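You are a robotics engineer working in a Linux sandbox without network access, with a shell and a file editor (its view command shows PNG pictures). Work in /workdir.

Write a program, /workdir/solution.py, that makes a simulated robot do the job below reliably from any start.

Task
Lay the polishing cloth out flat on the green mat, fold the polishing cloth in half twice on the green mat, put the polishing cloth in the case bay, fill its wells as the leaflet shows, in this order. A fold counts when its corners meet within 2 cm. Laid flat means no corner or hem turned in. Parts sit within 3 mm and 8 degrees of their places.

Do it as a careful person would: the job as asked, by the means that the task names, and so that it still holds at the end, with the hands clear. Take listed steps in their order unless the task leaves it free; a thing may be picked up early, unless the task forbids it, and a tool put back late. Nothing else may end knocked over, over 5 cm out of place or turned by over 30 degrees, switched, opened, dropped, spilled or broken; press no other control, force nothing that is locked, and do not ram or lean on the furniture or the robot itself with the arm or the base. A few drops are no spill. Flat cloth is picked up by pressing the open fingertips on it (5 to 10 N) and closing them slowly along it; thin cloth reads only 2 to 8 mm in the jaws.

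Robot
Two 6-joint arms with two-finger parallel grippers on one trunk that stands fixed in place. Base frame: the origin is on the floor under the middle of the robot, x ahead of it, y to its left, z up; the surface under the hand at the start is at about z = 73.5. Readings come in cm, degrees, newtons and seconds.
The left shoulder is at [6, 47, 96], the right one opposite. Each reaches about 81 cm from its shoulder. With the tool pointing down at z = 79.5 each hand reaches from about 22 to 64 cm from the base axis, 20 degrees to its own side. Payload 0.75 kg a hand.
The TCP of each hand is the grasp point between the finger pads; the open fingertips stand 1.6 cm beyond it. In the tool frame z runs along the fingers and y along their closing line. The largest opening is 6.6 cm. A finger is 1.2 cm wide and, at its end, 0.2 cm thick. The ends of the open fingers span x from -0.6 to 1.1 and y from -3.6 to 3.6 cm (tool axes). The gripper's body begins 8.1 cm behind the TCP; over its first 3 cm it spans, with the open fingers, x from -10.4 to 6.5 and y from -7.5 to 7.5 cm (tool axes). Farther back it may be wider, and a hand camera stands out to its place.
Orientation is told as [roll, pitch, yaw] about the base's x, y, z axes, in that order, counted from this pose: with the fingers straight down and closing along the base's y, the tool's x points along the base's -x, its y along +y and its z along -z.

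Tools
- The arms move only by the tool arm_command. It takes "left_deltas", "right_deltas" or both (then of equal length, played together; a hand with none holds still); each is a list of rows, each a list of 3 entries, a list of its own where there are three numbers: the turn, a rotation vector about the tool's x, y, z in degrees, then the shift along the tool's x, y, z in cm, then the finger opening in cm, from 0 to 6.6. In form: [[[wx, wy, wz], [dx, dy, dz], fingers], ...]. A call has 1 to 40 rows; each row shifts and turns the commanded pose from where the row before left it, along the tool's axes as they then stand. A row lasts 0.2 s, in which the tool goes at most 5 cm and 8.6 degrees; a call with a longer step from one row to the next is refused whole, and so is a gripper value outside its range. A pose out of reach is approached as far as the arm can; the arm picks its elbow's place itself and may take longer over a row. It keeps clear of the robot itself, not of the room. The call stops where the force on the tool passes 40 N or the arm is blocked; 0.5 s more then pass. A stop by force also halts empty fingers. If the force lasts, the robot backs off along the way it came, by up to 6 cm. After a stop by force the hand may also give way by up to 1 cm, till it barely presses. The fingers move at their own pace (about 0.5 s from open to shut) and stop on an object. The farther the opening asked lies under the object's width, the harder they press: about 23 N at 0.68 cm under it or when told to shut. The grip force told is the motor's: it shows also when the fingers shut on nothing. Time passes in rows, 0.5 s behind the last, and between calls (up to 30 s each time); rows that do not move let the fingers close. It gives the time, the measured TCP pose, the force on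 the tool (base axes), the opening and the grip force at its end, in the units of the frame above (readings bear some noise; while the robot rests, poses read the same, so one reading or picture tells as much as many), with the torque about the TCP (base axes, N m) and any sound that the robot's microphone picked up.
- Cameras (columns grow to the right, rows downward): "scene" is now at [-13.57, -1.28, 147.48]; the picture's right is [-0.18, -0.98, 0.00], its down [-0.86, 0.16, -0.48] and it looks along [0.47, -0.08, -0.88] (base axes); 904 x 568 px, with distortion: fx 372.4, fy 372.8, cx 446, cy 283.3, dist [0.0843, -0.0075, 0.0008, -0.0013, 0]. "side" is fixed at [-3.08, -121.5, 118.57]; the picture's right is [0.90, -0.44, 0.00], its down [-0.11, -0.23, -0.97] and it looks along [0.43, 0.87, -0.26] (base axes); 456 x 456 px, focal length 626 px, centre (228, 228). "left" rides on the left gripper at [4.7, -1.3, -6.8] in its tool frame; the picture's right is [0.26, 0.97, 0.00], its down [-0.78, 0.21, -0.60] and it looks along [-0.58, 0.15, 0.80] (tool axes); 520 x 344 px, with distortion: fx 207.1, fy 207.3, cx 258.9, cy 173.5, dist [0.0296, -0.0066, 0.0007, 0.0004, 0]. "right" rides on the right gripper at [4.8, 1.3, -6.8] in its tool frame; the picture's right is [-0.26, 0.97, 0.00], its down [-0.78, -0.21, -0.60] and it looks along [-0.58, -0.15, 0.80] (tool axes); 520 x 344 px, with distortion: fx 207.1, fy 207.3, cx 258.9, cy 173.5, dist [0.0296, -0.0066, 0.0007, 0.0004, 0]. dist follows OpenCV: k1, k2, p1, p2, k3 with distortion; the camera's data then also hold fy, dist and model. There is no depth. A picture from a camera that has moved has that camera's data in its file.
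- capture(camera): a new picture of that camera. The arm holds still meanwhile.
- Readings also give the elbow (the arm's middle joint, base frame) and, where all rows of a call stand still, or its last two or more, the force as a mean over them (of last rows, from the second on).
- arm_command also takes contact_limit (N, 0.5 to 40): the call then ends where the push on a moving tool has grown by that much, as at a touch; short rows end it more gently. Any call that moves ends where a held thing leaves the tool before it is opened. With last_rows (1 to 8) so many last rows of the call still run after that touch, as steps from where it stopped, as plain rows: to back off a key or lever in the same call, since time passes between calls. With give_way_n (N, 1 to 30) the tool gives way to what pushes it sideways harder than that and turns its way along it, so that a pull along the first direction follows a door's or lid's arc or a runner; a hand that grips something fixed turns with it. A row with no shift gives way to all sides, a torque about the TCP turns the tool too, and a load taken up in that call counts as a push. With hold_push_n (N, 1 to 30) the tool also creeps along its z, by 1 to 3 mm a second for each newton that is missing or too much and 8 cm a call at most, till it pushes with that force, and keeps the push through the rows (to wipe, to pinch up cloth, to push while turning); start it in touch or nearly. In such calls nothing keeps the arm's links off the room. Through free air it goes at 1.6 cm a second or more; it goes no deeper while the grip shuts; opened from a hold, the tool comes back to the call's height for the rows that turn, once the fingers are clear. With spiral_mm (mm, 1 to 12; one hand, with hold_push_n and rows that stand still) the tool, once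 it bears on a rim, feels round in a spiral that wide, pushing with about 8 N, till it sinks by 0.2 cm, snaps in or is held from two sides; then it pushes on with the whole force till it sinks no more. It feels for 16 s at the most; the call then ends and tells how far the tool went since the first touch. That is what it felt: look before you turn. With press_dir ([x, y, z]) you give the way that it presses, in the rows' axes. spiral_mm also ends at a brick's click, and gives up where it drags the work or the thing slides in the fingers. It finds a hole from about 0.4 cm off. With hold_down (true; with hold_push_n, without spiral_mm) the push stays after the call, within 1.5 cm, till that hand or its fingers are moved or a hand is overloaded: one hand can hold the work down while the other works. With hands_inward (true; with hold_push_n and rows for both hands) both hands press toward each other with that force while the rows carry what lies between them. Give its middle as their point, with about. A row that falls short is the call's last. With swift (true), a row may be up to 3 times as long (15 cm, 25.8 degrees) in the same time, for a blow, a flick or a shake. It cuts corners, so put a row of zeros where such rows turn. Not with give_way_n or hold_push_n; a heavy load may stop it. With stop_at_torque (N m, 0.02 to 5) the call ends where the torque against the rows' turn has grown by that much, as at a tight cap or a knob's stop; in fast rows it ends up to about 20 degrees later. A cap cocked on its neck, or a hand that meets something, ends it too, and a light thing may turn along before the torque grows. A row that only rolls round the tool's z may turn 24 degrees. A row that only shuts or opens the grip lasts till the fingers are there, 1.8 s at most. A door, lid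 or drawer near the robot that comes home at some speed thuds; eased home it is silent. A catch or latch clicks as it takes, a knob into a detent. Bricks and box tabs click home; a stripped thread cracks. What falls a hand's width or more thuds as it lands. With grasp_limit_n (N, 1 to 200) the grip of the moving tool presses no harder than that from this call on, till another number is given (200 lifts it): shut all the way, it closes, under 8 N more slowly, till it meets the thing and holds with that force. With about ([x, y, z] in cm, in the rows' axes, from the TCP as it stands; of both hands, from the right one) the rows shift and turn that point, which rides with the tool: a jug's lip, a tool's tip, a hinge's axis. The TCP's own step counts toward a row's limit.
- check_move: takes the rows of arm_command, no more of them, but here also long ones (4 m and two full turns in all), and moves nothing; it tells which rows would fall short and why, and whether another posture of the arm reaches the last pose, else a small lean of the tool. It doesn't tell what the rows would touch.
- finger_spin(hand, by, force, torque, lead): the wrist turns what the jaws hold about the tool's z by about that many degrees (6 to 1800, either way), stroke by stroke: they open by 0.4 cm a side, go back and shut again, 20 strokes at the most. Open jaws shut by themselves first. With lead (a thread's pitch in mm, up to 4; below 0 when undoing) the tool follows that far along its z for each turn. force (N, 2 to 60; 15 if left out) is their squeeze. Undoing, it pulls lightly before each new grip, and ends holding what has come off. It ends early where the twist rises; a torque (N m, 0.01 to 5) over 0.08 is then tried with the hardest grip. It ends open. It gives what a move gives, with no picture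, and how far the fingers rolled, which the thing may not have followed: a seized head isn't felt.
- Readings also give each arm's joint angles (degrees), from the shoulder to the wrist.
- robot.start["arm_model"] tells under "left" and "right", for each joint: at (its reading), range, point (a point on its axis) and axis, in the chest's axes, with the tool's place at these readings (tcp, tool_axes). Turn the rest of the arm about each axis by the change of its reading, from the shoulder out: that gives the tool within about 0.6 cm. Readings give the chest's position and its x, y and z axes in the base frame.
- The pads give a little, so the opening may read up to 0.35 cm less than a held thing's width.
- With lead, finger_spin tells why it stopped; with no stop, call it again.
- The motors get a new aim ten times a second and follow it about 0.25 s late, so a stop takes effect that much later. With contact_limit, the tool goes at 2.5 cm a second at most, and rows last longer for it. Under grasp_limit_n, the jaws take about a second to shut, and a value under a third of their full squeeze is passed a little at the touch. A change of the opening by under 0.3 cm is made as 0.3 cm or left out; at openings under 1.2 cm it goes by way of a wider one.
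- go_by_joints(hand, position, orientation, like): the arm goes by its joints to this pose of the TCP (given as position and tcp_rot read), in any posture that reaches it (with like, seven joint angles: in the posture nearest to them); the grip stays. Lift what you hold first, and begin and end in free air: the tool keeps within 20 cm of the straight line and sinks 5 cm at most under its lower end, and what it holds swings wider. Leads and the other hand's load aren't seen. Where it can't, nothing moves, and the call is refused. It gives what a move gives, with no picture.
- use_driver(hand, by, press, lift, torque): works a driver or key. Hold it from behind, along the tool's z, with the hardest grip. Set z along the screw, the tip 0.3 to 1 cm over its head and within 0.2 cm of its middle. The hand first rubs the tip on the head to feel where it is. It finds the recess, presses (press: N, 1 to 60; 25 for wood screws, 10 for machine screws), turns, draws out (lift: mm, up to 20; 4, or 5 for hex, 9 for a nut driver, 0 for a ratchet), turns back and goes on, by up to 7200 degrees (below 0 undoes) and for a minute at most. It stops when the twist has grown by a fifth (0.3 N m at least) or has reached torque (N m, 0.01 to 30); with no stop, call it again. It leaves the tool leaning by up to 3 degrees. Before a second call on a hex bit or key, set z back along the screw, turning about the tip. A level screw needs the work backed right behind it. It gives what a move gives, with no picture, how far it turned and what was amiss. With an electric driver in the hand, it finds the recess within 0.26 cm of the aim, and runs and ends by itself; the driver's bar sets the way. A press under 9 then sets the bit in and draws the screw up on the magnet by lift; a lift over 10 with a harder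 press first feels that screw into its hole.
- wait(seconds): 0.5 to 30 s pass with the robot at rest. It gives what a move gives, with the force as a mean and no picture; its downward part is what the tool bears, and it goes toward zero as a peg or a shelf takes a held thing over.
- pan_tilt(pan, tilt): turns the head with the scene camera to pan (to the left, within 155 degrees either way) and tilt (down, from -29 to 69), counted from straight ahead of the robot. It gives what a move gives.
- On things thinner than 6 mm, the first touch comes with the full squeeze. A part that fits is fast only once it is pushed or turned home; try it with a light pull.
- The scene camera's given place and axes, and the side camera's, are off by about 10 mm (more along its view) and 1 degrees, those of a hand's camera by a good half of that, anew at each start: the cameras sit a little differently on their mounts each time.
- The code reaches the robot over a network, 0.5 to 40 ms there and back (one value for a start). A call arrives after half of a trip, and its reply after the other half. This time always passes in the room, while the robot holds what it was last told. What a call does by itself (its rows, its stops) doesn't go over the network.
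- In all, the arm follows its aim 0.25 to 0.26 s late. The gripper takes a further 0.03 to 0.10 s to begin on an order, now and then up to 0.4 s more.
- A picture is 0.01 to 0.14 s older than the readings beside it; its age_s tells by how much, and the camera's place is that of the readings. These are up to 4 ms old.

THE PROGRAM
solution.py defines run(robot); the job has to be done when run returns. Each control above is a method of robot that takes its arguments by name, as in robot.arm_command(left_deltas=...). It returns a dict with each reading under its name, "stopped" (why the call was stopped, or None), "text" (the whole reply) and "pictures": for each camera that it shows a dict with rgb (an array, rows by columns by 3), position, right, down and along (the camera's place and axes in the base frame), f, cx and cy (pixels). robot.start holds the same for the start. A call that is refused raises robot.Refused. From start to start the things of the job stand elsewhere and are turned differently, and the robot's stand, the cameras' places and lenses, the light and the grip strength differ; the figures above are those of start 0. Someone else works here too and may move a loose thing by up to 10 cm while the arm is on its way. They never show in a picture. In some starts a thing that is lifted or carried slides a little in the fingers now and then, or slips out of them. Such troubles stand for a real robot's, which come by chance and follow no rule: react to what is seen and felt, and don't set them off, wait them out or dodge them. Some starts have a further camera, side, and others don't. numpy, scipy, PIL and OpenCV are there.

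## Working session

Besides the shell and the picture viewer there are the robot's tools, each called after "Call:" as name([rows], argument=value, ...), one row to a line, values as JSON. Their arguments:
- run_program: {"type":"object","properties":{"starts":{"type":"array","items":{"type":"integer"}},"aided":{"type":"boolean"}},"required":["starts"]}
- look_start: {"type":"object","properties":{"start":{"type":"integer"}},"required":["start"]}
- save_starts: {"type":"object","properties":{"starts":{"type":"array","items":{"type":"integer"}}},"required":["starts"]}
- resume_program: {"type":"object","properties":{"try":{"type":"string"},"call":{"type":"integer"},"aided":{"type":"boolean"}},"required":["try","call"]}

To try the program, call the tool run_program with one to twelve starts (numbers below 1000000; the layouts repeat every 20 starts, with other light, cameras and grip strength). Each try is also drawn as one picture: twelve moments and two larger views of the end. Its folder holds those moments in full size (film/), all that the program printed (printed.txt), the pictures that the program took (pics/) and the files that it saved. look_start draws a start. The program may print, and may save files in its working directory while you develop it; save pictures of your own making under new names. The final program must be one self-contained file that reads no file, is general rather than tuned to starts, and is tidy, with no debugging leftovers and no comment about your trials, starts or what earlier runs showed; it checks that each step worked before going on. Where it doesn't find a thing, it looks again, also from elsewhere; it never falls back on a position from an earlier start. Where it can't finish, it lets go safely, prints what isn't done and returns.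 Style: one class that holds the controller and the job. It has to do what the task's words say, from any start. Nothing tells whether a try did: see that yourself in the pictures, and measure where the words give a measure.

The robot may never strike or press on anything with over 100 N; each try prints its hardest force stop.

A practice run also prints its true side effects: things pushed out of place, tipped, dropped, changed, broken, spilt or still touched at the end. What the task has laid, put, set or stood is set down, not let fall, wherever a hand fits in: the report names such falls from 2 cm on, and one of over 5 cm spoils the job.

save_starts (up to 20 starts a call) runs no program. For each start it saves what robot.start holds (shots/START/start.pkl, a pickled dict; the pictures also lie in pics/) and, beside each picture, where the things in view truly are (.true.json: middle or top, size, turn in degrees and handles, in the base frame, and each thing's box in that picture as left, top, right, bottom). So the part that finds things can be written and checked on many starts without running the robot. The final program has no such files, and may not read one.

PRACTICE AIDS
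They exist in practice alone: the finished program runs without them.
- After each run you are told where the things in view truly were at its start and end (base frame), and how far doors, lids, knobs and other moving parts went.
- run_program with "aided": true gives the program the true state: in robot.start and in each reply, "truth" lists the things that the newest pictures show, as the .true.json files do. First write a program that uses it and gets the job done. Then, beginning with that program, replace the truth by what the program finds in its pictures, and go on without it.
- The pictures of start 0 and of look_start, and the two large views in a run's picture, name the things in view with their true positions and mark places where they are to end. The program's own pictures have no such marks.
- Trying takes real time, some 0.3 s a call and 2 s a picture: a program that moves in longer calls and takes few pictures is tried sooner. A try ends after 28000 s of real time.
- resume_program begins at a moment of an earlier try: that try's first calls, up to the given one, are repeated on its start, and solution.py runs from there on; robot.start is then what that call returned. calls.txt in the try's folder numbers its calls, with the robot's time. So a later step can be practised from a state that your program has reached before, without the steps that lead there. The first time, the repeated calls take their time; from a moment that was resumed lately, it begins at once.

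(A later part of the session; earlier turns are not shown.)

```bash
cd /workdir && cat src/30_cloth_sight.py src/40_cloth_hand.py src/45_flat.py
```

```text
    # ------------------------------------------------------ seeing the cloth

    def behind_fingers(self, camera):
        """The pixels of a hand's picture that its fingers cover."""
        point, axes = self.pose_behind(camera)
        gap = self.reading[camera["name"] + "_opening"] / 2
        shape = np.array([[x, gap + y, z] for xs, ys, z in (((-0.6, 0.6), (-0.1, 0.3), 0.1), ((-2.4, 1.7), (0, 2.4), -5))
                          for x in xs for y in ys])
        covered = np.zeros(camera["rgb"].shape[:2], np.uint8)
        for side in (1, -1):
            pixels = self.project(camera, point + (shape * vec(1, side, 1)) @ axes.T)
            cv2.fillConvexPoly(covered, cv2.convexHull(np.clip(pixels, -999, 1999).astype(np.int32)), 1)
        return covered

    def cloth_outline(self, camera, centre=None, z=MAT_Z + 0.1):
        """The cloth's outline from above, anticlockwise in steps of 0.2, and which of it is in plain view.

        With a centre, only the part near it. None if no cloth shows.
        """
        if centre is None:
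            cell, (x, y) = 0.125, np.meshgrid(np.arange(-30, 32, 0.125), np.arange(-24, 52, 0.125))
        else:
            middle = (centre - self.mat) @ self.mat_axes
            cell, (x, y) = 0.06, np.meshgrid(*(middle[i] + np.arange(-11, 11, 0.06) for i in (0, 1)))
        ground = np.stack([x, y, np.full_like(x, z - MAT_Z)], -1) @ self.mat_axes.T + self.mat
        pixels = self.project(camera, ground)
        rgb = cv2.GaussianBlur(self.sample(camera["rgb"], pixels), (0, 0), 1)
        plain = 1 - (self.behind_fingers(camera) if camera["name"] in HANDS else 0 * camera["rgb"][..., 0])
        plain = (self.sample(plain.astype(np.float32), pixels) > 0.99).astype(np.uint8)
        red, blue = self.chroma(rgb)
        over_mat = np.maximum(abs(x), abs(y)) < MAT / 2 - 0.6
        mask = np.where(over_mat, (red > 0.06) & (rgb[..., 0] > 35), (red > 0.29) & (red - blue > 0.62)) & plain
        mask = cv2.morphologyEx(mask, cv2.MORPH_CLOSE, np.ones((5, 5), np.uint8))
        outlines = cv2.findContours(mask, cv2.RETR_EXTERNAL, cv2.CHAIN_APPROX_NONE)[0]
        outline = max(outlines, key=cv2.contourArea, default=None)
        if outline is None or cv2.contourArea(outline) * cell ** 2 < (60 if centre is None else 6):
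            return None
        if cv2.contourArea(outline, oriented=True) < 0:
            outline = outline[::-1]
        cells = outline[:, 0, 1], outline[:, 0, 0]
        plain = cv2.erode(plain, np.ones((7, 7), np.uint8), borderValue=0)[cells]
        points = sum(np.roll(ground[cells], shift, 0) for shift in (-2, -1, 0, 1, 2)) / 5
        length = np.r_[0, np.cumsum(norm(np.roll(points, -1, 0) - points))]
        stations = np.arange(0, length[-1], 0.2)
        points = np.stack([np.interp(stations, length[:-1], points[:, i]) for i in range(3)], -1)
        return points, np.interp(stations, length[:-1], plain) > 0.9

    @staticmethod
    def corners_of(outline):
        """The outline's corners: tip, inward heading, angle, blunt (tip to outline) and both straight runs."""
        points, plain = outline
        ahead, behind = (unit(np.roll(points, shift, 0) - points) for shift in (-12, 12))
        sharp = np.where(np.cross(ahead, behind)[:, 2] > 0, (ahead * behind).sum(1), -1)
        peaks = sharp >= np.max([np.roll(sharp, shift) for shift in range(-10, 11)], 0)
        corners = []
        for i in np.flatnonzero(peaks & (sharp > -0.75) & plain):
            lines = []
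            for way in (1, -1):
                run = (i + way * np.arange(4, 160)) % len(points)
                near = points[run[:15]][plain[run[:15]]]
                if len(near) < 7:
                    break
                along = np.linalg.svd(near - near.mean(0))[2][0]
                along = along * np.sign(along @ (near[-1] - near[0]))
                off = np.abs(np.cross(along, points[run] - near.mean(0))[:, 2])
                bent = np.flatnonzero(off > 0.25 + 0.016 * np.arange(len(run)))
                lines.append((near.mean(0), along, 0.2 * (4 + (bent[0] if len(bent) else len(run)))))
            if len(lines) < 2 or abs(np.cross(lines[0][1], lines[1][1])[2]) < 0.3:
                continue
            (a, u, run_ahead), (b, v, run_behind) = lines
            tip = a + u * np.cross(b - a, v)[2] / np.cross(u, v)[2]
            blunt = norm(points - tip).min()
            corners.append({"tip": tip if blunt < 0.8 else points[i], "yaw": heading(u + v), "blunt": blunt,
                            "angle": np.degrees(np.arccos(u @ v)), "runs": (run_ahead, run_behind)})
        return corners

    @staticmethod
    def corner_doubt(corner):
        """How unlike a true corner of the cloth this is; under 1 it is a good one."""
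        return (abs(corner["angle"] - 88) / 25 + max(0, corner["blunt"] - 0.3) / 0.4
                + max(0, 6 - min(corner["runs"])) / 4 + max(0, 12 - max(corner["runs"])) / 20)

    def see_cloth(self):
        """The cloth's outline, corners (the best first), area and enclosing box; None if it does not show."""
        self.park()
        outline = self.cloth_outline(self.look("scene"))
        if outline is None:
            return None
        flat = outline[0][:, :2].astype(np.float32)
        box = cv2.minAreaRect(flat)
        return {"outline": outline[0], "corners": sorted(self.corners_of(outline), key=self.corner_doubt),
                "area": cv2.contourArea(flat), "sides": sorted(box[1]),
                "box": np.array([at_height(p, MAT_Z) for p in cv2.boxPoints(box)])}

    def box_corner(self, sight, way):
        """The cloth's corner that lies farthest along the heading way; its doubt is high if it is amiss."""
        ideal = max(sight["box"], key=lambda p: p @ toward(way))
        corner = min(sight["corners"], key=lambda c: norm(c["tip"] - ideal), default=None)
        if corner is None or norm(corner["tip"] - ideal) > 4:
            return {"tip": ideal, "yaw": way + 180, "blunt": 4, "angle": 90, "runs": (0, 0)}
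        return corner

    def overhang(self, sight):
        return np.abs((sight["outline"] - self.mat) @ self.mat_axes)[:, :2].max() - MAT / 2

    def corner_from_hand(self, hand, corner):
        """The same corner as the hand's camera shows it, or None."""
        outline = self.cloth_outline(self.look_placed(hand), corner["tip"])

        def unlike(other):
            return norm(other["tip"] - corner["tip"]) / 3 + abs(wrap(other["yaw"] - corner["yaw"])) / 60

        best = min(self.corners_of(outline) if outline else [], key=unlike, default=None)
        return best if best and unlike(best) < 1.3 else None

    # ----------------------------------------------------- handling the cloth

    def surface(self, point):
        return MAT_Z if np.abs((point - self.mat) @ self.mat_axes)[:2].max() < MAT / 2 else TABLE_Z

    def corner_spot(self, hand, corner, inset, skew=0):
        """Where and how to pinch a corner with level fingertips, best across its middle line; or None."""
        point = corner["tip"] + toward(corner["yaw"]) * inset
        point = at_height(point, self.surface(point))
        out = self.bearing(hand, point)
        options = []
        for change in range(-180, 180, 10):
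            yaw = corner["yaw"] + skew + change
            if abs(wrap(yaw - out)) > 130:
                continue
            way = np.sign(np.cos(np.radians(yaw - out)))
            for lean in range(0, 39 if way > 0 else 31, 2):
                if self.reaches(hand, point - UP * 1.2, tool_axes(yaw, lean * way)):
                    if self.clearance(point, tool_axes(yaw, lean * way)) > 0.8:
                        options.append((lean / 2 + abs(wrap(change, 180)) + abs(wrap(yaw - out)) / 20, yaw, lean * way))
                    break
        return (point, tool_axes(*min(options)[1:])) if options else None

    def press(self, points):
        """Sink the fingertips from just over {hand: point} till they press on it."""
        free = {h: self.reading[h + "_ft_force"][2] for h in points}
        steps = {h: np.clip(0.45 * (norm((points[h] - self.shoulder[h])[:2]) / 50) ** 2, 0.18, 0.45) for h in points}
        sunk = dict.fromkeys(points, 0)
        while steps:
            before, way = {h: self.pose(h)[0] - points[h] for h in steps}, {}
            for h, off in before.items():
                step = steps[h] * (1.6 if off[2] > 0.9 and self.reading[h + "_ft_force"][2] - free[h] < 5 else 1)
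                sunk[h] += step
                way[h] = (self.aim(h)[0] - UP * step - at_height(off, 0) * 0.6 * (off[2] > 0.6), self.aim(h)[1], None)
            self.play(self.route([way]))
            for h, off in before.items():
                push, height = self.reading[h + "_ft_force"][2] - free[h], self.pose(h)[0][2] - points[h][2]
                stalled = off[2] - height < steps[h] / 2
                if push > (6 if stalled else 12) + 8 * (height > 0.7) or sunk[h] > 2.5:
                    del steps[h]

    def touch_down(self, spots):
        """Bring the fingertips down on {hand: (point, axes)} and press them on."""
        sinking, free = dict(spots), None
        for height in (3.2, 2.4, 1.8, 1.3):
            self.steer({h: (point + UP * height, axes) for h, (point, axes) in sinking.items()})
            free = free or {h: self.reading[h + "_ft_force"][2] for h in spots}
            sinking = {h: spot for h, spot in sinking.items() if self.reading[h + "_ft_force"][2] - free[h] < 16}
            if not sinking:
                return
        self.press({h: point for h, (point, _) in sinking.items()})

    def slide(self, goals, turn_by=0):
        """Slide the pressing fingertips, and the cloth under them, to {hand: point}; then lift them off."""
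        starts = {h: (self.pose(h)[0], *self.aim(h)) for h in goals}
        ways = {h: at_height(goals[h] - starts[h][0], 0) for h in goals}
        log = []
        for _ in range(30):
            rests = {h: at_height(goals[h] - self.pose(h)[0], 0) for h in goals}
            rests = {h: rest for h, rest in rests.items() if rest @ unit(ways[h]) > 0.15}
            log.append("/".join("%.1f,%.0f" % (norm(rest), self.reading[h + "_ft_force"][2]) for h, rest in rests.items()))
            if not rests:
                break
            most = max(map(norm, rests.values()))
            share, way = np.clip(0.7, 0.3 / most, 3 / most), {}
            for h, rest in rests.items():
                start, aimed, axes = starts[h]
                gone = at_height(self.pose(h)[0] - start, 0)
                drift = gone - unit(ways[h]) * (gone @ unit(ways[h]))
                point = at_height(self.aim(h)[0] + rest * share - drift * 0.5, self.pose(h)[0][2] + aimed[2] - start[2])
                way[h] = (point, turn(UP * turn_by * np.clip(1 - norm(rest) * (1 - share) / norm(ways[h]), 0, 1)) @ axes, None)
            if not self.play(self.route([way], 1)):
                break
        self.trace("slid " + " ".join(log), goals)
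        ends = {h: (self.pose(h)[0], *self.aim(h)) for h in goals}
        self.play(self.route([{h: (at_height(end, aimed[2]), axes, None) for h, (end, aimed, axes) in ends.items()},
                              {h: (end + UP * 3.5, axes, None) for h, (end, _, axes) in ends.items()}], 0.9))

    def holds_cloth(self, hand):
        return self.opening[hand] == 0 and self.reading[hand + "_opening"] > 0.02

    def pinch(self, spots):
        """Press the open fingers on {hand: (point, axes)}, shut them and lift a little; True if all hold."""
        self.touch_down(spots)
        self.grip({h: [0, 0] for h in spots})
        self.play(self.route([{h: (point + UP * 2.6, axes, 0) for h, (point, axes) in spots.items()}], 0.8))
        self.grip({h: [0] for h in spots})
        self.trace("pinch", spots)
        return all(self.holds_cloth(h) for h in spots)

    def take_corners(self, corners, inset=1.1):
        """Pinch {hand: corner} and lift them a little; False if one cannot be had."""
        corners, doubts = dict(corners), {h: self.own_doubt(corners[h]) for h in corners}
        for more, skew in ((0, 0), (0.3, 0), (0.5, 40), (0.8, -40)):
            spots = {h: self.corner_spot(h, corners[h], inset + more, skew) for h in corners if not self.holds_cloth(h)}
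            if None in spots.values():
                return False
            self.approach({h: (point + UP * 4.5, axes) for h, (point, axes) in spots.items()}, OPEN)
            for h in spots:
                corners[h] = self.corner_from_hand(h, corners[h])
                spots[h] = corners[h] and self.corner_spot(h, corners[h], inset + more, skew)
                if spots[h] is None:
                    return False
                self.grip_turn[h] = yaw_of(spots[h][1]) - corners[h]["yaw"]
                self.grip_doubt[h] = min(self.own_doubt(corners[h]), doubts[h])
            self.approach({h: (point + UP * 4, axes) for h, (point, axes) in spots.items()}, 4.6 + 2 * more)
            self.pinch(spots)
            if all(self.holds_cloth(h) for h in corners):
                return True
        return False

    def held_station(self, hand, point, inward, least=0):
        """The station at which the held corner's middle line points inward, as far as the wrist turns."""
        yaw, out = self.station(hand)[1], self.bearing(hand, point)
        return point, np.clip(yaw + wrap(inward + self.grip_turn[hand] - yaw), out - 140, out + 140), least

    def let_go(self, *hands, opening=5.5):
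        """Open the fingers and lift them off the cloth."""
        self.let_go_at = [(self.pose(h)[0], self.grip_doubt[h]) for h in hands if self.holds_cloth(h)]
        self.grip({h: np.minimum([2, 4, 5.5, 5.5], opening) for h in hands})
        self.play(self.route([{h: (self.aim(h)[0] + UP * 6, self.aim(h)[1], None) for h in hands}], 1.7))

    def put_down(self):
        """Lower whatever the hands still hold of the cloth, and let go."""
        holding = [h for h in HANDS if self.holds_cloth(h)]
        if len(holding) == 1 and self.pose(holding[0])[0][2] > MAT_Z + 6:
            self.park(*(h for h in HANDS if h not in holding))
            self.drag(holding[0])
        for _ in range(2):
            if any(self.pose(h)[0][2] > MAT_Z + 2 for h in holding):
                points = {h: self.aim(h)[0] for h in holding}
                self.carry([{h: (vec(min(p[0], self.mat[0]), p[1], MAT_Z + 1), self.station(h)[1], 0)
                             for h, p in points.items()}], 1.5)
        if holding:
            self.let_go(*holding)

    def hand_gap(self):
        return norm(self.pose("left")[0] - self.pose("right")[0])

    def draw_taut(self, stations_at, span, most, lag):
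        """Part the hands till the cloth between them holds them back by lag; gives the span that it allows."""
        while (span < most and self.carry([stations_at(span)], 1) and span - self.hand_gap() < lag
               and all(self.holds_cloth(h) for h in HANDS)):
            span += 0.7 if span - self.hand_gap() > lag - 0.7 or 26 < span < 33 else 1.3
        return self.hand_gap() - 0.3

    def trace(self, tag, hands):
        pass

    # ----------------------------------------------------- laying it out flat

    def is_flat(self, sight, doubt=1.3):
        corners = [self.box_corner(sight, way) for way in (45, 135, 225, 315)]
        return (sight["area"] > 826 and self.overhang(sight) < 0.4 and abs(wrap(corners[0]["yaw"] + 135)) < 25
                and max(map(self.corner_doubt, corners)) < doubt)

    def held_doubts(self, corner):
        """The doubts with which this corner was taken, if a hand has just let go of it."""
        return [doubt for point, doubt in self.let_go_at if norm((corner["tip"] - point)[:2]) < 3.2]

    def own_doubt(self, corner):
        """Like corner_doubt, but a good corner stays trusted however the fingers have bent it."""
        return min([self.corner_doubt(corner)] + [max(doubt, 0.9) for doubt in self.held_doubts(corner)])

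    def hem_to_take(self, sight):
        """The two corners that look most like the ends of one hem: (cost, corners, the way to lay it); or None.

        Only fresh, sure corners are laid toward the robot; else the free corners are laid there, within reach.
        """
        corners = [c for c in sight["corners"] if self.own_doubt(c) < 4.5]
        within = {h: [c for c in corners if self.corner_spot(h, c, 1.1)] for h in HANDS}
        options = []
        for left in within["left"]:
            for right in within["right"]:
                hem = left["tip"] - right["tip"]
                if norm(hem) < 18 or abs(wrap(heading(hem) - 90)) > 75:
                    continue
                line = right["tip"] + hem * np.linspace(0.1, 0.9, 9)[:, None]
                astray = norm(line[:, None] - sight["outline"]).min(1).max()
                cost = (self.own_doubt(left) + self.own_doubt(right) + astray / 2 + max(0, 27 - norm(hem)) / 3
                        + 3 * (norm(hem) > CLOTH + 1.5))
                again = bool(self.held_doubts(left) and self.held_doubts(right))
                ahead = np.cross(hem, sight["outline"].mean(0) - right["tip"])[2] < 0
                way = 1 if ahead and cost < 2.2 and not again else -1
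                options.append((cost + again * (0.5 if ahead else 3) - 0.7 * ahead, {"left": left, "right": right}, way))
        return min(options, key=lambda option: option[0], default=None)

    def drawing_goal(self):
        return vec(np.clip(self.mat[0] - 13, 34, 39), np.clip(self.mat[1] - 12, -5, 4), MAT_Z)

    def drag(self, hand):
        """Bring the held corner down at the drawing goal, so that the cloth trails behind it."""
        goal = self.drawing_goal()
        back = heading(self.aim(hand)[0] - goal)
        self.carry([{hand: self.held_station(hand, at_height(goal + toward(back) * gap, z), back)}
                    for gap, z in ((6, MAT_Z + 3), (2.5, MAT_Z + 0.8), (0, MAT_Z + 0.3))])
        self.trace("dragged", [hand])

    def draw_out(self, sight):
        """Draw the cloth across the mat by one corner, which straightens the hems that meet there."""
        goal = self.drawing_goal()

        def cost(option):
            hand, c = option
            return (self.own_doubt(c) + abs(wrap(heading(c["tip"] - goal) - c["yaw"])) / 100
                    + (c["tip"][0] - goal[0]) / 30 + (hand == "right") + 2 * (norm(c["tip"] - goal) < 6))

        options = [(h, c) for c in sight["corners"] for h in HANDS if self.corner_spot(h, c, 1.1)]
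        for hand, corner in sorted(options, key=cost)[:3]:
            self.trace("draw out %s" % (corner["tip"] - self.mat), [])
            if self.take_corners({hand: corner}):
                start, yaw, _ = self.station(hand)
                if hand == "right" or norm(start - goal) < 20 or abs(wrap(heading(start - goal) - corner["yaw"])) > 100:
                    top = vec(goal[0] + 10, goal[1] + (30 if hand == "left" else 10), MAT_Z + 30)
                    self.carry([{hand: (start + UP * 6, yaw, 0)}, {hand: (top, yaw, 30)}])
                self.drag(hand)
                return
            self.park(hand)

    def hem_stations(self, x, y, height, span, way, least=0):
        """Both hands on a hem that lies across at x, with the cloth toward way (1 ahead, -1 behind)."""
        return {h: self.held_station(h, vec(x, y + SIDE[h] * span / 2, MAT_Z + height), -SIDE[h] * (90 - 45 * way),
                                     least) for h in HANDS}

    def laying_line(self):
        """The y at which to lay the cloth: within reach of both hands, its corners clear of the parts."""
        def cost(y):
            corner = {"tip": vec(self.mat[0] - 15.5, y - 15.5, MAT_Z), "yaw": 45}
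            spot = self.corner_spot("right", corner, 1.1)
            return abs(y - 3) + (50 if spot is None else abs(wrap(yaw_of(spot[1]) - 45, 180)) / 5)

        return min(self.mat[1] + np.arange(-2, 2.6, 0.5), key=cost)

    def laying_path(self, span, way):
        """The stations that swing the hanging cloth's lower hem out and draw the rest flat behind it; or None."""
        y, height = self.laying_line() + max(0, span - CLOTH) / 2, CLOTH + 2.5
        start, end, run = (self.mat[0] + 15, self.mat[0] - self.END, 12) if way > 0 else (self.mat[0] - 20, self.mat[0] + 11, 9)
        short = way * np.arange(0, 15, 0.5)
        end = next((x for x in end + short if self.ways_along([self.hem_stations(x, y, 0.3, span, way)] * 2)), end)
        for start in start - short:
            farthest = self.ways_along([self.hem_stations(start, y, height, span, way)] * 2)
            if farthest:
                lean = max(25, *(lean_of(axes) for _, axes, _ in farthest[0].values()))
                path = [self.hem_stations(start - way * run, y, height, span, way, lean)]
                path += [self.hem_stations(start + (end - start) * part, y, z, span, way, lean * (1 - part))
                         for part, z in ((0, height), (0.8, 6), (0.93, 1.5), (1, 0.3))]
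                if self.ways_along(path, 1) and self.ways_along(path, 4.6):
                    return path
        return None

    END, RELEASE = 16, 0

    def lay_out(self, corners, way):
        """Hang the cloth from two corners and lay it down toward way."""
        path = self.take_corners(corners) and self.laying_path(CLOTH - 1, way)
        if not path:
            return
        x, y, _ = (path[0]["left"][0] + path[0]["right"][0]) / 2
        lifted = {h: (point + UP * 4, yaw, lean) for h, (point, yaw, lean) in zip(HANDS, map(self.station, HANDS))}
        gap = min(self.hand_gap() - 0.5, 25.5)
        if not (self.carry([lifted, self.hem_stations(x, y, CLOTH - 7, min(gap, 24), way, 25)], 3.5)
                and self.carry([self.hem_stations(x, y, CLOTH + 3, gap, way, 25)], 1.4)):
            return
        span = self.draw_taut(lambda span: self.hem_stations(x, y, CLOTH + 3, span, way, 25), gap + 1, 44, 3.1)
        self.trace("hang %.1f way %d" % (span, way), HANDS)
        if not all(self.holds_cloth(h) for h in HANDS):
            return
        path = self.laying_path(span + 0.8, way)
        if path and self.carry(path[:1], 1):
            self.carry(path[1:], 4.6)
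        self.trace("laid", HANDS)
        if all(self.holds_cloth(h) and self.pose(h)[0][2] < MAT_Z + 3 for h in HANDS):
            if way > 0 and self.RELEASE:
                self.smooth_corners()
            else:
                self.let_go(*HANDS)

    def smooth_corners(self):
        """Let go of the near corners by pressing them on the mat and stroking them out."""
        self.press({h: at_height(self.pose(h)[0], MAT_Z) for h in HANDS})
        self.trace("pressed", HANDS)
        self.let_go_at = [(self.pose(h)[0], self.grip_doubt[h]) for h in HANDS]
        self.grip({h: [1, 1.6, 2.2] + ([3, 4, 4.6] if self.RELEASE == 1 else []) for h in HANDS})
        if self.RELEASE >= 2:
            way = {h: (self.aim(h)[0] + toward(135 * SIDE[h]) * (3, 5)[self.RELEASE - 2], self.aim(h)[1], 3) for h in HANDS}
            self.play(self.route([way], 0.5))
            self.trace("stroked", HANDS)
        self.play(self.route([{h: (self.pose(h)[0] + UP * 6, self.aim(h)[1], None) for h in HANDS}], 1.7))

    def lay_flat(self):
        """Lay the cloth out till it is seen to lie flat on the mat; gives that sight, or None."""
        drawn, last = False, None
        for attempt in range(14):
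            sight = self.see_cloth()
            if sight is None:
                return None
            if self.is_flat(sight, 1.3 if attempt < 6 else 2.2):
                return sight
            hem = self.hem_to_take(sight)
            unmoved, last = last is not None and norm(sight["box"] - last["box"]).max() < 0.4, sight
            self.trace("hem %s" % (hem and (round(hem[0], 1), hem[2]),), [])
            drawn = hem is None or hem[0] > (9 if drawn else 5 if attempt else 2.5) or unmoved and not drawn
            if drawn:
                self.draw_out(sight)
            else:
                self.lay_out(*hem[1:])
            self.put_down()
        return None
```

```bash
cd /workdir && cat src/50_fold.py src/90_job.py dev.py mock.py
```

```text
    # --------------------------------------------------------------- folding

    def level_spot(self, hand, point, yaw, least=0, skew=0, margin=2.4):
        """A pose on the mat with level fingertips, or None.

        It leans along its yaw as the reach needs, and turns up to skew away from the shoulder where that helps.
        """
        options = []
        for change in np.arange(0, skew + 1, 10):
            turned = yaw + change * np.sign(wrap(self.bearing(hand, point) - yaw))
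            for lean in range(least, 43, 2):
                spot = at_height(point, MAT_Z + 0.1 + 0.49 * np.sin(np.radians(lean))), tool_axes(turned, lean)
                if self.reaches(hand, spot[0] - UP * 1.2, spot[1], margin):
                    if self.clearance(*spot, 4.8) > 0.6:
                        options.append((lean + change, spot))
                    break
        return min(options, key=lambda option: option[0])[1] if options else None

    def look_placed(self, hand):
        """A hand's picture, with the arm's error learnt anew from the mat's edges in it."""
        camera = self.look(hand)
        change, seen = self.fit_camera(camera, self.mat_edges(), (12, 5, 2), vec(0.5, 0.5, 0.4, 1.5, 1.5, 1.5))
        if np.sort(seen.reshape(4, -1).sum(1))[1] >= 5:
            self.note_arm_error(hand, camera["read"], self.pose_behind(self.moved(camera, change)))
        return self.mounted(camera, self.true_pose(hand, *camera["read"]))

    def edge_middle(self, camera, middle, inward, slack_ahead=0.5):
        """The middle of a full-length edge of the cloth, as this camera shows it near middle; or None.

        What the edge lacks of its length lies in waves; slack_ahead is their share beyond the middle.
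        """
        outline = self.cloth_outline(camera)
        if outline is None:
            return None
        along = np.cross(UP, inward)
        along *= np.sign(along[0])
        u, v = ((outline[0][outline[1]] - middle) @ axis for axis in (along, inward))
        near = v[(abs(u) < 3) & (abs(v) < 3)]
        if len(near) < 8:
            return None
        v = v - np.median(near)
        ends = [u[(abs(u - end * CLOTH / 2) < 3) & (v > 1.2) & (v < 4.5)] for end in (1, -1)]
        if min(len(end) for end in ends) < 6:
            return None
        far, close = (np.median(end) for end in ends)
        self.trace("edge %.2f" % (far - close), [])
        slack = max(0, CLOTH + 0.2 - (far - close))
        return middle + along * ((far + close) / 2 + slack * (slack_ahead - 0.5)) + inward * np.median(near)

    def ridge_stations(self, centre, across, span, height, least=0):
        """Both hands facing each other on a ridge that runs from right to left with the heading across."""
        return {h: self.held_station(h, at_height(centre + toward(across) * SIDE[h] * span / 2, MAT_Z + height),
                                     across + 90 + 90 * SIDE[h], least) for h in HANDS}

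    def edge_near(self, camera, point, inward):
        """The point moved along inward onto the cloth's edge, as this camera shows it; or None."""
        outline = self.cloth_outline(camera, point)
        if outline is None:
            return None
        u, v = ((outline[0][outline[1]] - point) @ axis for axis in (np.cross(UP, inward), inward))
        near = v[(abs(u) < 3) & (abs(v) < 2.5)]
        return point + inward * np.median(near) if len(near) >= 8 else None

    def ridge_path(self, end, across, span, way, least):
        """The stations that hang a doubled cloth up by its ridge, swing it out and lay it, the ridge at end."""
        return [self.ridge_stations(end - toward(way) * back, across, span, height, least)
                for back, height in ((13, 17), (19, 15.5), (11, 8.3), (5, 3.5), (0, 1.2))]

    def strip_spots(self, hem, fold):
        """Where the hands take the once folded cloth: the left one at the hems, the right one near the fold."""
        across = unit(hem - fold)
        left = self.level_spot("left", hem, heading(across), 10, 0, 1.7)
        if left is None:
            return None
        least = min(42, 2 * round(lean_of(left[1]) / 2) + (14 if lean_of(left[1]) < 13 else 16))
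        right = self.level_spot("right", fold + across * 2.1, heading(across), least, 50, 1.7)
        return right and {"left": left, "right": right}

    def fold_once(self, sight):
        """Lift the flat cloth by the middles of its side hems and lay it down doubled; True if it was laid."""
        middles = {h: (self.box_corner(sight, 45 * SIDE[h])["tip"] + self.box_corner(sight, 135 * SIDE[h])["tip"]) / 2
                   for h in HANDS}
        across = unit(middles["left"] - middles["right"])
        inward = {h: -across * SIDE[h] for h in HANDS}
        self.approach({h: (p + UP * 14, self.leaning(h, p + UP * 14, heading(inward[h]))) for h, p in middles.items()}, OPEN)
        spots = {}
        for h in HANDS:
            middle = self.edge_middle(self.look_placed(h), middles[h], inward[h], 0.1)
            self.trace("middle %s %s" % (middles[h] - self.mat, middle is not None and middle - self.mat), [])
            spots[h] = None if middle is None else self.level_spot(h, middle + inward[h] * 1.1, heading(inward[h]), 0, 30)
            if spots[h] is None:
                return False
            self.grip_turn[h] = 0
        self.approach({h: (point + UP * 4, axes) for h, (point, axes) in spots.items()}, 4.8)
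        if not self.pinch(spots):
            return False
        span, centre = self.hand_gap(), (spots["left"][0] + spots["right"][0]) / 2

        def path(end, span):
            stations = self.ridge_path(end, 90, span, 180, 20)
            return stations[:-1] + [self.ridge_stations(end, 90, span, 1.0)]

        def cost(end):
            spots = self.strip_spots(end + vec(14.6, 0, 0), end - vec(0.6, 0, 0))
            if spots is None:
                return 200
            effort = lean_of(spots["left"][1]) + lean_of(spots["right"][1]) / 2 + abs(yaw_of(spots["right"][1]))
            off = abs(end[1] - self.mat[1])
            brink = max(0, self.mat[0] - 16.8 - end[0]) * 5 + max(0, off - 3) * 8
            return effort + off + brink + 40 * max(0, 1 - self.room_along(path(end, span + 0.5)))

        end = min((vec(max(self.mat[0] - x, 32), self.mat[1] + y, MAT_Z) for x in (16.8, 17.8)
                   for y in (-3.6, -3, -2, -1, 0, 1, 2, 3, 3.6)), key=cost)
        self.trace("strip at %s cost %.0f" % (end - self.mat, cost(end)), [])
        if not self.carry([self.ridge_stations(centre, heading(across), span, z) for z in (8, 17)] + path(end, span)[:1], 1.7):
            return False
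        span = self.draw_taut(lambda span: path(end, span)[0], span, span + 6, 1.9)
        if not (all(self.holds_cloth(h) for h in HANDS) and self.carry(path(end, span)[1:], 3.5)):
            return False
        self.trace("laid", HANDS)
        self.let_go(*HANDS)
        return True

    def slide_back(self, hand, spot, shift):
        """Press the open fingertips on the top layer and slide it by shift."""
        point, axes = spot
        self.touch_down({hand: spot})
        start, way = self.pose(hand)[0], unit(shift)
        for _ in range(12):
            gone = at_height(self.pose(hand)[0] - start, 0)
            rest = norm(shift) - gone @ way
            if rest < 0.15:
                break
            drift = gone - way * (gone @ way)
            self.move(hand, self.aim(hand)[0] + way * np.clip(rest, 0.3, 0.8) - drift * 1.5, step=0.4)
        end = self.pose(hand)[0]
        self.trace("slid %s" % (end - start), [])
        self.play(self.route([{hand: (at_height(end, self.aim(hand)[0][2]), axes, None)},
                              {hand: (end + UP * 3.5, axes, None)}], 0.8))

    def take_strip(self, sight):
        """Pinch the once folded cloth across its middle; True if both hands hold it."""
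        hem, fold = ((self.box_corner(sight, way)["tip"] + self.box_corner(sight, -way)["tip"]) / 2 for way in (45, 135))
        across = unit(hem - fold)
        spots = self.strip_spots(hem, fold)
        if spots is None:
            return False

        def hover(left, right):
            return {h: (place, spots[h][1], 4.6) for h, place in (("left", left), ("right", right))}

        self.approach({h: place[:2] for h, place in hover(hem + UP * 12 - across * 3, fold + UP * 12 - across * 7).items()}, OPEN)
        hem = self.edge_near(self.look_placed("left"), hem, across)
        fold = self.edge_near(self.look_placed("right"), fold, across)
        if hem is None or fold is None:
            return False
        self.play(self.route([hover(hem + UP * 4.5 - across * 1.6, fold + UP * 10 - across * 7)], 3))
        self.slide_back("left", (spots["left"][0] + across * ((hem - spots["left"][0]) @ across - 1.6), spots["left"][1]),
                        -across * self.SLIDE)
        self.play(self.route([hover(hem + UP * 4, fold + UP * 4), {"left": (None, None, None)}], 3))
        hem, fold = self.edge_near(self.look("left"), hem, across), self.edge_near(self.look("right"), fold, across)
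        spots = None if hem is None or fold is None else self.strip_spots(hem - across * self.INSET, fold)
        if spots is None:
            return False
        self.grip_turn = {"left": 180, "right": 0}
        return self.pinch(spots)

    SLIDE, INSET = 1.4, 0.0

    def fold_again(self, sight):
        """Lift the once folded cloth across its middle and lay it down with the new fold toward the case."""
        if not self.take_strip(sight):
            return False
        span = self.hand_gap() - 0.2

        def path(end, across):
            return [dict(station, left=station["left"][:2] + (0,))
                    for station in self.ridge_path(end, across, span, across - 90, 25)]

        def cost(place):
            end, across = place
            square = np.array([end + toward(across) * side + toward(across + 90) * back
                               for side in (-8.7, 6.7) for back in (-0.5, 15.2)])
            if np.abs((square - self.mat) @ self.mat_axes)[:, :2].max() > MAT / 2 - 0.2:
                return np.inf
            spot = self.level_spot("right", end - toward(across), across, 0, 10)
            room = -99 if spot is None else self.room_along(path(end, across))
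            lean = 50 if room < -9 else lean_of(self.leaning("left", *path(end, across)[-1]["left"]))
            return (lean + (lean_of(spot[1]) if spot else 0) / 2) / 3 + across / 10 - (end - self.mat) @ vec(0.6, 0.2, 0) + 40 * max(0, 1 - room)

        places = [(self.on_mat(x, y), across) for x in (-3.5, -2, -0.5) for y in range(-13, 3) for across in (30, 45)
                  if abs(self.mat[1] + y - 3) < 6]
        end, across = min(places, key=cost)
        self.trace("square at %s %d cost %.0f" % (end - self.mat, across, cost((end, across))), [])
        lifted = self.play(self.route([{h: (self.aim(h)[0] + UP * 14, self.aim(h)[1], None) for h in HANDS}], 1.5))
        if not (lifted and self.carry(path(end, across)[:1], 1.5) and self.carry(path(end, across)[1:], 3)):
            return False
        self.trace("laid", HANDS)
        self.let_go(*HANDS, opening=2)
        self.fold_heading = across - 90
        return True

    def stow_cloth(self, sight):
        """Pinch the folded cloth's last fold and draw it over the case's rim into the bay."""
        if not (self.survey() and self.place_by_case()):
            return False
        hand, bay = "right", self.in_case(*BAY[:2])
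        case_error = self.arm_errors[hand][-1]
        ends = [self.box_corner(sight, self.fold_heading + way)["tip"] for way in (45, -45)]
        middle, yaw = (ends[0] + ends[1]) / 2, heading(ends[0] - ends[1])
        inward = toward(yaw + 90)
        spot = self.level_spot(hand, middle + inward * 0.7, yaw, 0, 10)
        if spot is None:
            return False
        self.approach({hand: (middle + UP * 7, spot[1])}, OPEN)
        for bite in (2.0, 2.4, 2.8):
            middle = self.edge_near(self.look_placed(hand), middle, inward)
            spot = None if middle is None else self.level_spot(hand, middle + inward * (bite - 0.6) / 2, yaw, 0, 10)
            if spot is None:
                return False
            self.approach({hand: (spot[0] + UP * 4.5, spot[1])}, bite + 0.6)
            if self.pinch({hand: spot}):
                break
            self.approach({hand: (middle + UP * 7, spot[1])}, OPEN)
        else:
            return False
        self.grip_turn[hand] = yaw_of(spot[1]) - heading(inward)
        self.arm_errors[hand].append(case_error)
        tail, stations = middle + inward * 11, []
        for x, y, z in ((4.5, 14, 4.5), (3.5, 7, 4.5), (1.8, 0, 4.5), (1.2, -4, 3), (1, -6.8, 2)):
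            point = at_height(bay + vec(x, y, 0), MAT_Z + z)
            while self.leaning(hand, point - UP, None) is None or lean_of(self.leaning(hand, point - UP, None)) > 40:
                point = point - toward(self.bearing(hand, point)) * 0.5
            tail = point + unit(at_height(tail - point, 0)) * 11
            stations.append({hand: self.held_station(hand, point, heading(tail - point))})
        if not self.carry(stations, 1.5):
            return False
        self.steer({hand: (point, self.aim(hand)[1])})
        self.trace("laid", [hand])
        self.let_go(hand, opening=3)
        return True

    # ---------------------------------------------------------------- the job

    def is_strip(self, sight):
        return 410 < sight["area"] < 485 and sight["sides"][0] < 16.7 and 27.5 < sight["sides"][1] < 31.8

    def is_square(self, sight):
        return 185 < sight["area"] < 255 and sight["sides"][1] < 17.5

    def cloth_in_bay(self):
        if not self.survey():
            return False
        bay = self.in_case(*BAY[:2], FLOOR_Z)
        outline = self.cloth_outline(self.look("scene"), bay, FLOOR_Z + 0.6)
        if outline is None:
            return False
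        local = (outline[0] - bay) @ self.case_axes
        area = cv2.contourArea(local[:, :2].astype(np.float32))
        self.trace("in bay: area %.0f from %s to %s" % (area, local.min(0)[:2], local.max(0)[:2]), [])
        return area > 120 and np.abs(local[:, :2]).max() < 10.6

    def do_cloth(self):
        """Lay the cloth flat, fold it twice and stow it; a step that fails is tried again, or all from the start."""
        steps = ((self.is_flat, self.fold_once), (self.is_strip, self.fold_again), (self.is_square, self.stow_cloth))
        for _ in range(3):
            stage, sight = 0, self.lay_flat()
            if sight is None:
                return False
            for _ in range(8):
                finished = steps[stage][1](sight)
                self.put_down()
                if stage == 2 and self.cloth_in_bay():
                    return True
                sight = self.see_cloth()
                if sight and finished and stage < 2 and steps[stage + 1][0](sight):
                    stage += 1
                elif not (sight and steps[stage][0](sight)):
                    break
        return False

    def fill_well(self, name):
        for _ in range(4):
            if self.survey() and name in self.places and self.take_part(name) and self.insert_part(name):
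                self.seated.append(name)
                return True
            if self.held:
                return False
        return False

    def work(self):
        self.park()
        if not (self.calibrate_head() and all(map(self.calibrate_arm, HANDS)) and self.survey()):
            return
        if not self.do_cloth():
            return
        for name in PARTS:
            if not self.fill_well(name):
                return
import glob,sys,time,pickle
_src=''.join(open(f).read() for f in sorted(glob.glob('/workdir/src/[0-9]*.py')))
exec(compile(_src,'/workdir/tmp/all.py','exec'))
try: open('/workdir/tmp/all.py','w').write(_src)
except OSError: pass
np.set_printoptions(precision=2,suppress=True,linewidth=200)
def rpy(R): return Rotation.from_matrix(R@TOOL_DOWN).as_euler('xyz',degrees=True)
import builtins
def print(*a,**k):
    with open('log.txt','a') as f: builtins.print(*a,**k,file=f)
class Spy:
    """Robot wrapper that keeps the truth and prints stops."""
    def __init__(s,robot):
        s.r=robot; s.start=robot.start; s.Refused=robot.Refused; s.truth=robot.start.get('truth'); s.n=0; s.clock=0
    def __getattr__(s,name):
        def call(**kw):
            r=getattr(s.r,name)(**kw); s.n+=1; s.clock=r.get('clock',s.clock)
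            if name=='capture' and 'truth' in r: s.truth=r['truth']
            if r.get('stopped'): print(f'  [{s.n}] STOP',r['stopped'][:160])
            if name=='arm_command':
                for l in r['text'].split('\n'):
                    if not l.startswith(('left_','right_','clock','chest','head','left joints allow','right joints allow','truth','stops so far')) and not r.get('stopped') and l.strip(): print(f'  [{s.n}] TEXT',l[:250])
            return r
        return call
class Dev(Job):
    def __init__(s,robot):
        super().__init__(Spy(robot)); s.k=0
    def thing(s,name):
        for t in s.robot.truth or []:
            if t['name']==name: return t
    def show(s,h,tag=''):
        r=s.reading; p,R=s.pose(h); a,B=s.aim(h)
        print(f"[{s.robot.n}] {tag} t={r['clock']} {h} aim {a} {rpy(B).round()} off {p-a} F {r[h+'_ft_force']} op {r[h+'_opening']} gf {r[h+'_grip_force']}")
    def offset(s):
        t=s.thing('green mat'); return s.mat-np.array(t['top']) if t else np.zeros(3)
    def corners(s):
        t=s.thing('polishing cloth'); return t and np.array(t['own_corners'])+s.offset()
    def topview(s,cam,x0=-26,x1=24,y0=-44,y1=46,res=0.125,z=73.8):
        X=np.stack(np.meshgrid(np.arange(x1,x0,-res)+s.mat[0],np.arange(y1,y0,-res)+s.mat[1],[z],indexing='ij'),-1)[:,:,0]
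        im=np.clip(s.sample(cam['rgb'],s.project(cam,X)),0,255).astype(np.uint8)[...,::-1].copy()
        return im,lambda p:(int((s.mat[1]+y1-p[1])/res),int((s.mat[0]+x1-p[0])/res))
    def snap(s,tag,cam=None,marks=()):
        cam=cam or s.look('scene'); im,px=s.topview(cam); c=s.corners(); t=s.thing('polishing cloth')
        if c is not None:
            for i,p in enumerate(c): cv2.circle(im,px(p),2,(255,0,0),-1); cv2.putText(im,str(i),px(p),0,.5,(255,255,255))
            print(f'[{s.robot.n}] SNAP {s.k} {tag} t={s.robot.clock}',(c-s.mat).round(1).tolist(),'top',t['top_z'],'open',t['lies_open'])
        for p,d in marks: cv2.circle(im,px(p),5,(0,255,255) if d<1.2 else (0,0,255),1)
        cv2.putText(im,f'{s.k} {tag}',(3,16),0,.6,(0,255,255),2); cv2.imwrite(f'top_{s.k:02d}.png',im)
        pickle.dump((tag,dict(cam,rgb=np.clip(cam['rgb'],0,255).astype(np.uint8)),s.mat,s.mat_axes,c,t),open(f'snap_{s.k:02d}.pkl','wb')); s.k+=1
        pickle.dump(({k:v for k,v in s.__dict__.items() if k!='robot' and not callable(v)},s.robot.n,s.robot.truth),open(f'state_{s.k-1:02d}.pkl','wb'))
        return cam
    @classmethod
    def restore(cls,robot,folder,k):
        s=cls.__new__(cls); d,n,t=pickle.load(open(f'/workdir/runs/{folder}/state_{k:02d}.pkl','rb')); s.__dict__.update(dict(dict(places={},seated=[],case=None,case_axes=np.eye(3),held=None,lean=0,lowest_at=None,true_corner=False),**d)); s.robot=Spy(robot); s.robot.n=n; s.robot.truth=t
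        for h in HANDS:
            if norm(s.pose(h)[0]-s.aim(h)[0])>3: s.command[h]=s.read_tcp(h)
        return s
    def setup(s):
        s.park(); assert s.calibrate_head()
        for h in HANDS: assert s.calibrate_arm(h); print(h,s.mount[h][0]-s.told_mount[h][0],[e for _,e in s.arm_errors[h]])
        print('mat',s.mat,rotvec(s.mat_axes),'offset',s.offset(),'head',s.head_error,s.gains)
    def side(s,tag):
        try: cv2.imwrite(f'side_{tag}.png',np.asarray(s.robot.capture(camera='side')['pictures']['side']['rgb'])[...,::-1])
        except Exception as e: pass
    def trace(s,tag,hands):
        r=s.reading
        print(f"[{s.robot.n}] {tag} t={r['clock']}",*[f"| {h[0]} at {(s.pose(h)[0]-s.mat).round(1)} lag {(s.aim(h)[0]-s.pose(h)[0]).round(1)} yaw {yaw_of(s.pose(h)[1]):.0f} lean {np.degrees(np.arccos(-s.pose(h)[1][2,2])):.0f} F {r[h+'_ft_force']} op {r[h+'_opening']} gf {r[h+'_grip_force']}" for h in hands])
        if tag in ('hang',): s.side(f'{s.robot.n:03d}')
    def see_cloth(s):
        s.park(); cam=s.look('scene'); look=s.look; park=s.park
        s.look=lambda n:cam; s.park=lambda:None
        try: r=super().see_cloth()
        finally: del s.look, s.park
        s.snap('see',cam,[(k['tip'],s.corner_doubt(k)) for k in r['corners']] if r else ())
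        if r: print('    area %.0f sides %.1f %.1f over %.1f'%(r['area'],*r['sides'],s.overhang(r)),*[f"| {(k['tip']-s.mat)[:2].round(1)} y{k['yaw']:.0f} a{k['angle']:.0f} b{k['blunt']:.1f} r{k['runs'][0]:.0f},{k['runs'][1]:.0f} d{s.corner_doubt(k):.1f}" for k in r['corners'][:4]])
        return r
    def shot(s,h,tag,centre=None,half=55,zoom=3):
        """Upright close-up from a hand's camera, saved as cu_NN.png."""
        cam=s.look(h); c=s.project(cam,s.pose(h)[0] if centre is None else centre)
        im=cv2.getRectSubPix(np.clip(255*(cam['rgb']/255)**0.7,0,255).astype(np.uint8),(2*half,2*half),tuple(np.clip(c,0,519).astype(float)))[::-1,::-1,::-1]
        im=cv2.resize(im,(250,250),interpolation=cv2.INTER_CUBIC); cv2.putText(im,tag,(3,14),0,.45,(0,255,255))
        cv2.imwrite(f'cu_{len(glob.glob("cu_*.png")):02d}.png',im)
    def look_away(s):
        s.park(); s.robot.pan_tilt(pan=150,tilt=-20)
def variant():
    import os
    n=len(glob.glob('/workdir/tmp/var_*')); open(f'/workdir/tmp/var_{n}','w').close(); return n
def near(cs,p): return min(cs,key=lambda k:norm((k['tip']-p)[:2]))
def view(s,name,tag,centre,half=14):
    """Crop of half cm round a point from any camera, saved as a close-up."""
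    cam=s.camera_of(s.robot.capture(camera=name)['pictures'][name]) if name=='side' else s.look(name)
    c=s.project(cam,centre); n=int(cam['lens'][0,0]*half/((centre-cam['at'])@cam['axes'][:,2]))
    im=cv2.getRectSubPix(np.clip(255*(cam['rgb']/255)**0.8,0,255).astype(np.uint8),(2*n,2*n),tuple(c.astype(float)))[...,::-1]
    if name in HANDS: im=im[::-1,::-1]
    im=cv2.resize(im,(250,250),interpolation=cv2.INTER_CUBIC); cv2.putText(im,tag,(3,14),0,.45,(0,255,255))
    cv2.imwrite(f'cu_{len(glob.glob("cu_*.png")):02d}.png',im)
def spread(s):
    c=s.corners(); print('SPREAD 3d %.2f 2d %.2f'%(norm(c[:,None]-c[None]).max(),norm((c[:,None]-c[None])[...,:2]).max()))
def truth(s):
    s.robot.capture(camera='scene'); return s.corners()
def save_pic(s,cam,tag):
    pickle.dump((dict(cam,rgb=np.clip(cam['rgb'],0,255).astype(np.uint8)),s.mat,s.mat_axes,s.corners(),s.reading[cam['name']+'_opening'] if cam['name'] in HANDS else 0),open(f'pic_{tag}.pkl','wb'))
def _debug(s,name,tag):
    cam=s.last_camera; im=np.clip(255*(cam['rgb']/255)**0.8,0,255).astype(np.uint8)[...,::-1].copy(); im=cv2.resize(im,None,fx=2,fy=2,interpolation=cv2.INTER_CUBIC)
    dot=lambda P,c:[cv2.circle(im,tuple((q*2+.5).round().astype(int).tolist()),0,c,-1) for q in np.clip(s.project(cam,P),-9,999)]
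    for e in s.case_edges(cam): dot(e[0],(0,255,255))
    p,R=s.pose_behind(cam); f,a=p+R@s.held[0],R@s.held[1]; ring=np.array([turn(a*t)@unit(np.cross(a,vec(1,0,0))) for t in range(0,360,10)])
    for z,r,_ in PARTS[name]['rings']: dot(f+a*z+ring*r,(255,0,255))
    im=im[::-1,::-1][190:,330:730].copy(); cv2.putText(im,name+' '+tag,(3,14),0,.5,(0,255,255)); cv2.imwrite(f'cu_{len(glob.glob("cu_*.png")):02d}.png',im)
    pickle.dump((name,tag,dict(cam,rgb=np.clip(cam['rgb'],0,255).astype(np.uint8)),{k:v for k,v in s.__dict__.items() if k not in('robot','last_camera') and not callable(v)}),open(f'dbg_{len(glob.glob("dbg_*.pkl")):02d}.pkl','wb'))
Dev.debug=_debug
def parts_truth(s):
    s.robot.capture(camera='scene'); c=s.thing('optics care case')
    print('case',c and (c['centre'],c['yaw']),*[(t['name'][:7],(np.array(t['centre'])-(c['centre'] if c else 0))[:2].round(1).tolist(),t['foot_top_z'][0],t['tilt']) for t in s.robot.truth if t['name'] in ('lens spray','dust blower','swab tube','dusting brush','grease pot','colour filter')])
def jac(s,h):
    m=s.robot.start['arm_model'][h]; q=np.array(s.reading[h+'_joint angles'])-m['at']; R=np.eye(3); t=np.zeros(3); cols=[]; p=s.read_tcp(h)[0]-s.robot.start['chest position']
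    for i in range(7):
        a=R@np.array(m['axis'][i],float); o=R@np.array(m['point'][i],float)+t
        if i!=2: cols.append(np.r_[np.cross(a,p-o)*np.pi/180,a])
        D=turn(a*q[i]); R=D@R; t=D@(t-o)+o
    return np.array(cols).T
_play=Job.play
def play(s,rows,**o):
    r=_play(s,rows,**o)
    if getattr(s,'jlog',None) is not None:
        h='right'; p,R=s.read_tcp(h); c,C=s.command[h]; J=jac(s,h)
        s.jlog.append((s.robot.n,np.array(s.reading[h+'_joint angles'])[[0,1,3,4,5,6]],np.linalg.solve(J,np.r_[c-p,rotvec(C@R.T)]),J,p,R,s.reading[h+'_ft_force']))
    return r
Dev.play=play
import os
START=int(os.getcwd().split('start')[-1]) if 'start' in os.getcwd() else int(os.environ.get('START',0))
def report(s,tag,sight):
    c=s.corners(); c=c[np.argsort([heading(p-c.mean(0))%360 for p in c])]
    print('R',tag,'a%.0f'%sight['area'],'lnrf',norm(np.roll(c,-1,0)-c).round(1),'diag',norm(c[:2]-c[2:]).round(1),'z',(c[:,2]-MAT_Z).round(1),'top %.1f'%(s.thing('polishing cloth')['top_z']-MAT_Z),'over %.1f'%s.overhang(sight),'#%d'%(s.k-1))
def hems(s,tag=''):
    c=s.corners(); c=c[np.argsort([wrap(heading(p-c.mean(0))+45) for p in c])]
    print('HEMS',tag,'near right far left',norm(np.roll(c,-1,0)-c).round(1),'z',(c[:,2]-MAT_Z).round(1),'x',(c[:,0]-s.mat[0]).round(1))
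"""Smoke-test robot: ideal arms, pictures made from saved scene snapshots. usage: Mock(run, state, [snap indices]); job = mock_job(...)"""
import pickle,os,numpy as np,cv2
import dev
from dev import *
from builtins import print
class Refused(Exception): pass
class Mock:
    Refused=Refused
    def __init__(s,run,snaps,job):
        s.snaps=[pickle.load(open(f'/workdir/runs/{run}/snap_{k:02d}.pkl','rb')) for k in snaps]; s.i=0; s.job=job
        s.start=pickle.load(open('/workdir/shots/0/start.pkl','rb')); s.cmd={h:job.read_tcp(h) for h in HANDS}; s.op={h:OPEN for h in HANDS}; s.t=0; s.n=0
        s.hand={h:job.camera_of(s.start['pictures'][h]) for h in HANDS}; s.held={h:0.2 for h in HANDS}
    def read(s):
        s.n+=1; r={'clock':round(s.t,1),'stopped':None,'text':'','pictures':{}}
        if s.n>4000: raise RuntimeError('endless')
        for h in HANDS:
            p,R=s.cmd[h]; tip=s.job.true_pose(h,p+R@TIP,R)[0]; d=max(0,MAT_Z+0.1-tip[2]); p=p+UP*d
            o=HANDS[h=='left']; gap=s.cmd[h][0]-s.cmd[o][0]
            if s.op[h]==0==s.op[o] and norm(gap)>28: p=p-unit(gap)*(norm(gap)-28)/2
            r[h+'_position']=p.tolist(); r[h+'_tcp_rot']=rpy(R).tolist(); r[h+'_ft_force']=[0,0,round(12*d,1)]; r[h+'_opening']=max(s.op[h],s.held[h]); r[h+'_grip_force']=0; r[h+'_joint angles']=[0]*7
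        return r
    def arm_command(s,**k):
        for h in HANDS:
            rows=k.get(h+'_deltas',[]); assert len(rows)<=40
            for w,d,o in rows:
                assert norm(np.array(d))<=5.001 and norm(np.array(w))<=8.6 and 0<=o<=6.6,(w,d,o)
                p,R=s.cmd[h]; s.cmd[h]=(p+R@d,R@turn(w))
                if s.op[h]==0 and o>0 and (h=='right' or s.op['right']>0): s.i=min(s.i+1,len(s.snaps)-1)
                s.op[h]=o
        s.t+=1; return s.read()
    def check_move(s,**k): return dict(s.read(),text='all rows reach')
    def pan_tilt(s,**k): return s.read()
    def wait(s,**k): return s.read()
    def capture(s,camera):
        tag,cam,mat,_,c,t=s.snaps[s.i]; J=s.job
        if camera=='scene': k=dict(cam); k=dict(k,at=k['at']-J.head_error[:3],axes=turn(-J.head_error[3:])@k['axes']); rgb=cam['rgb']
        elif camera=='side': raise Refused()
        else:
            r=s.read(); p=np.array(r[camera+'_position']); R=s.cmd[camera][1]; tip=p+R@TIP; k=dict(s.hand[camera],name=camera)
            true=J.mounted(k,J.true_pose(camera,tip,R)); y,x=np.mgrid[:344,:520]
            P=J.on_plane(true,np.c_[x.ravel(),y.ravel()],73.8); rgb=J.sample(cam['rgb'].astype(np.float32),J.project(cam,P).reshape(344,520,2))
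            o,A=J.told_mount[camera]; k=dict(k,at=tip+R@o,axes=R@A)
        L=k['lens']; r=s.read(); r['truth']=[t,{'name':'green mat','top':J.mat.tolist()}] if t else []
        if t and c is not None: r['truth'][0]=dict(t,own_corners=c.tolist())
        r['pictures']={camera:dict(rgb=rgb/J.gains[camera],position=k['at'],right=k['axes'][:,0],down=k['axes'][:,1],along=k['axes'][:,2],f=L[0,0],fy=L[1,1],cx=L[0,2],cy=L[1,2],dist=k['dist'])}
        return r
def mock_job(run,snaps):
    class R: start=pickle.load(open('/workdir/shots/0/start.pkl','rb')); Refused=Refused
    fresh=Dev(R); s=Dev.restore(R,run,snaps[0]); s.__dict__=dict(fresh.__dict__,**s.__dict__); s.let_go_at=[]; s.k=0
    s.robot=Spy(Mock(run,snaps,s)); s.setup=lambda:None
    os.makedirs('/workdir/tmp/mock',exist_ok=True); os.chdir('/workdir/tmp/mock'); os.system('rm -f /workdir/tmp/mock/*'); return s
if __name__=='__main__':
    import sys
    run,snaps=sys.argv[1],[int(k) for k in sys.argv[2].split(',')]
    s=mock_job(run,snaps); ns={}; exec(open('/workdir/solution.py').read(),ns); ns['Dev']=lambda robot:s; ns['run'](None)
    log=open('log.txt').read(); print(s.robot.n,'calls;',len(log.splitlines()),'lines'); print(log[log.index('Traceback'):][-900:] if 'Traceback' in log else 'no traceback')
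```

```bash
cd /workdir && START=120 python3 mock.py 077_start102 0,1,2,3,4 && grep -E '^(R |NOTE|apart|retreat|SPREAD)' tmp/mock/log.txt
```

```text
108 calls; 43 lines
no traceback
R variant virtual 0 edge 1 hem_edge 1
R lay a828 lnrf [29.5 29.5 28.1 28.7] diag [40.3 41.6] z [0.7 0.1 0.2 0.8] top 2.6 over 0.0 #2
R pull a848 lnrf [29.3 28.2 29.6 29.9] diag [41.3 41.4] z [0.7 0.3 0.8 0.3] top 1.2 over -1.3 #3
R fold1 [0.6  1.06 1.06 0.6 ] x [-0.5 -1.3 -0.9 -0.5] w 15.2 #4
apart (np.float64(3.1), {'left': (-91, 30), 'right': (59, 30)})
R False
SPREAD 3d 29.83 2d 29.81
```

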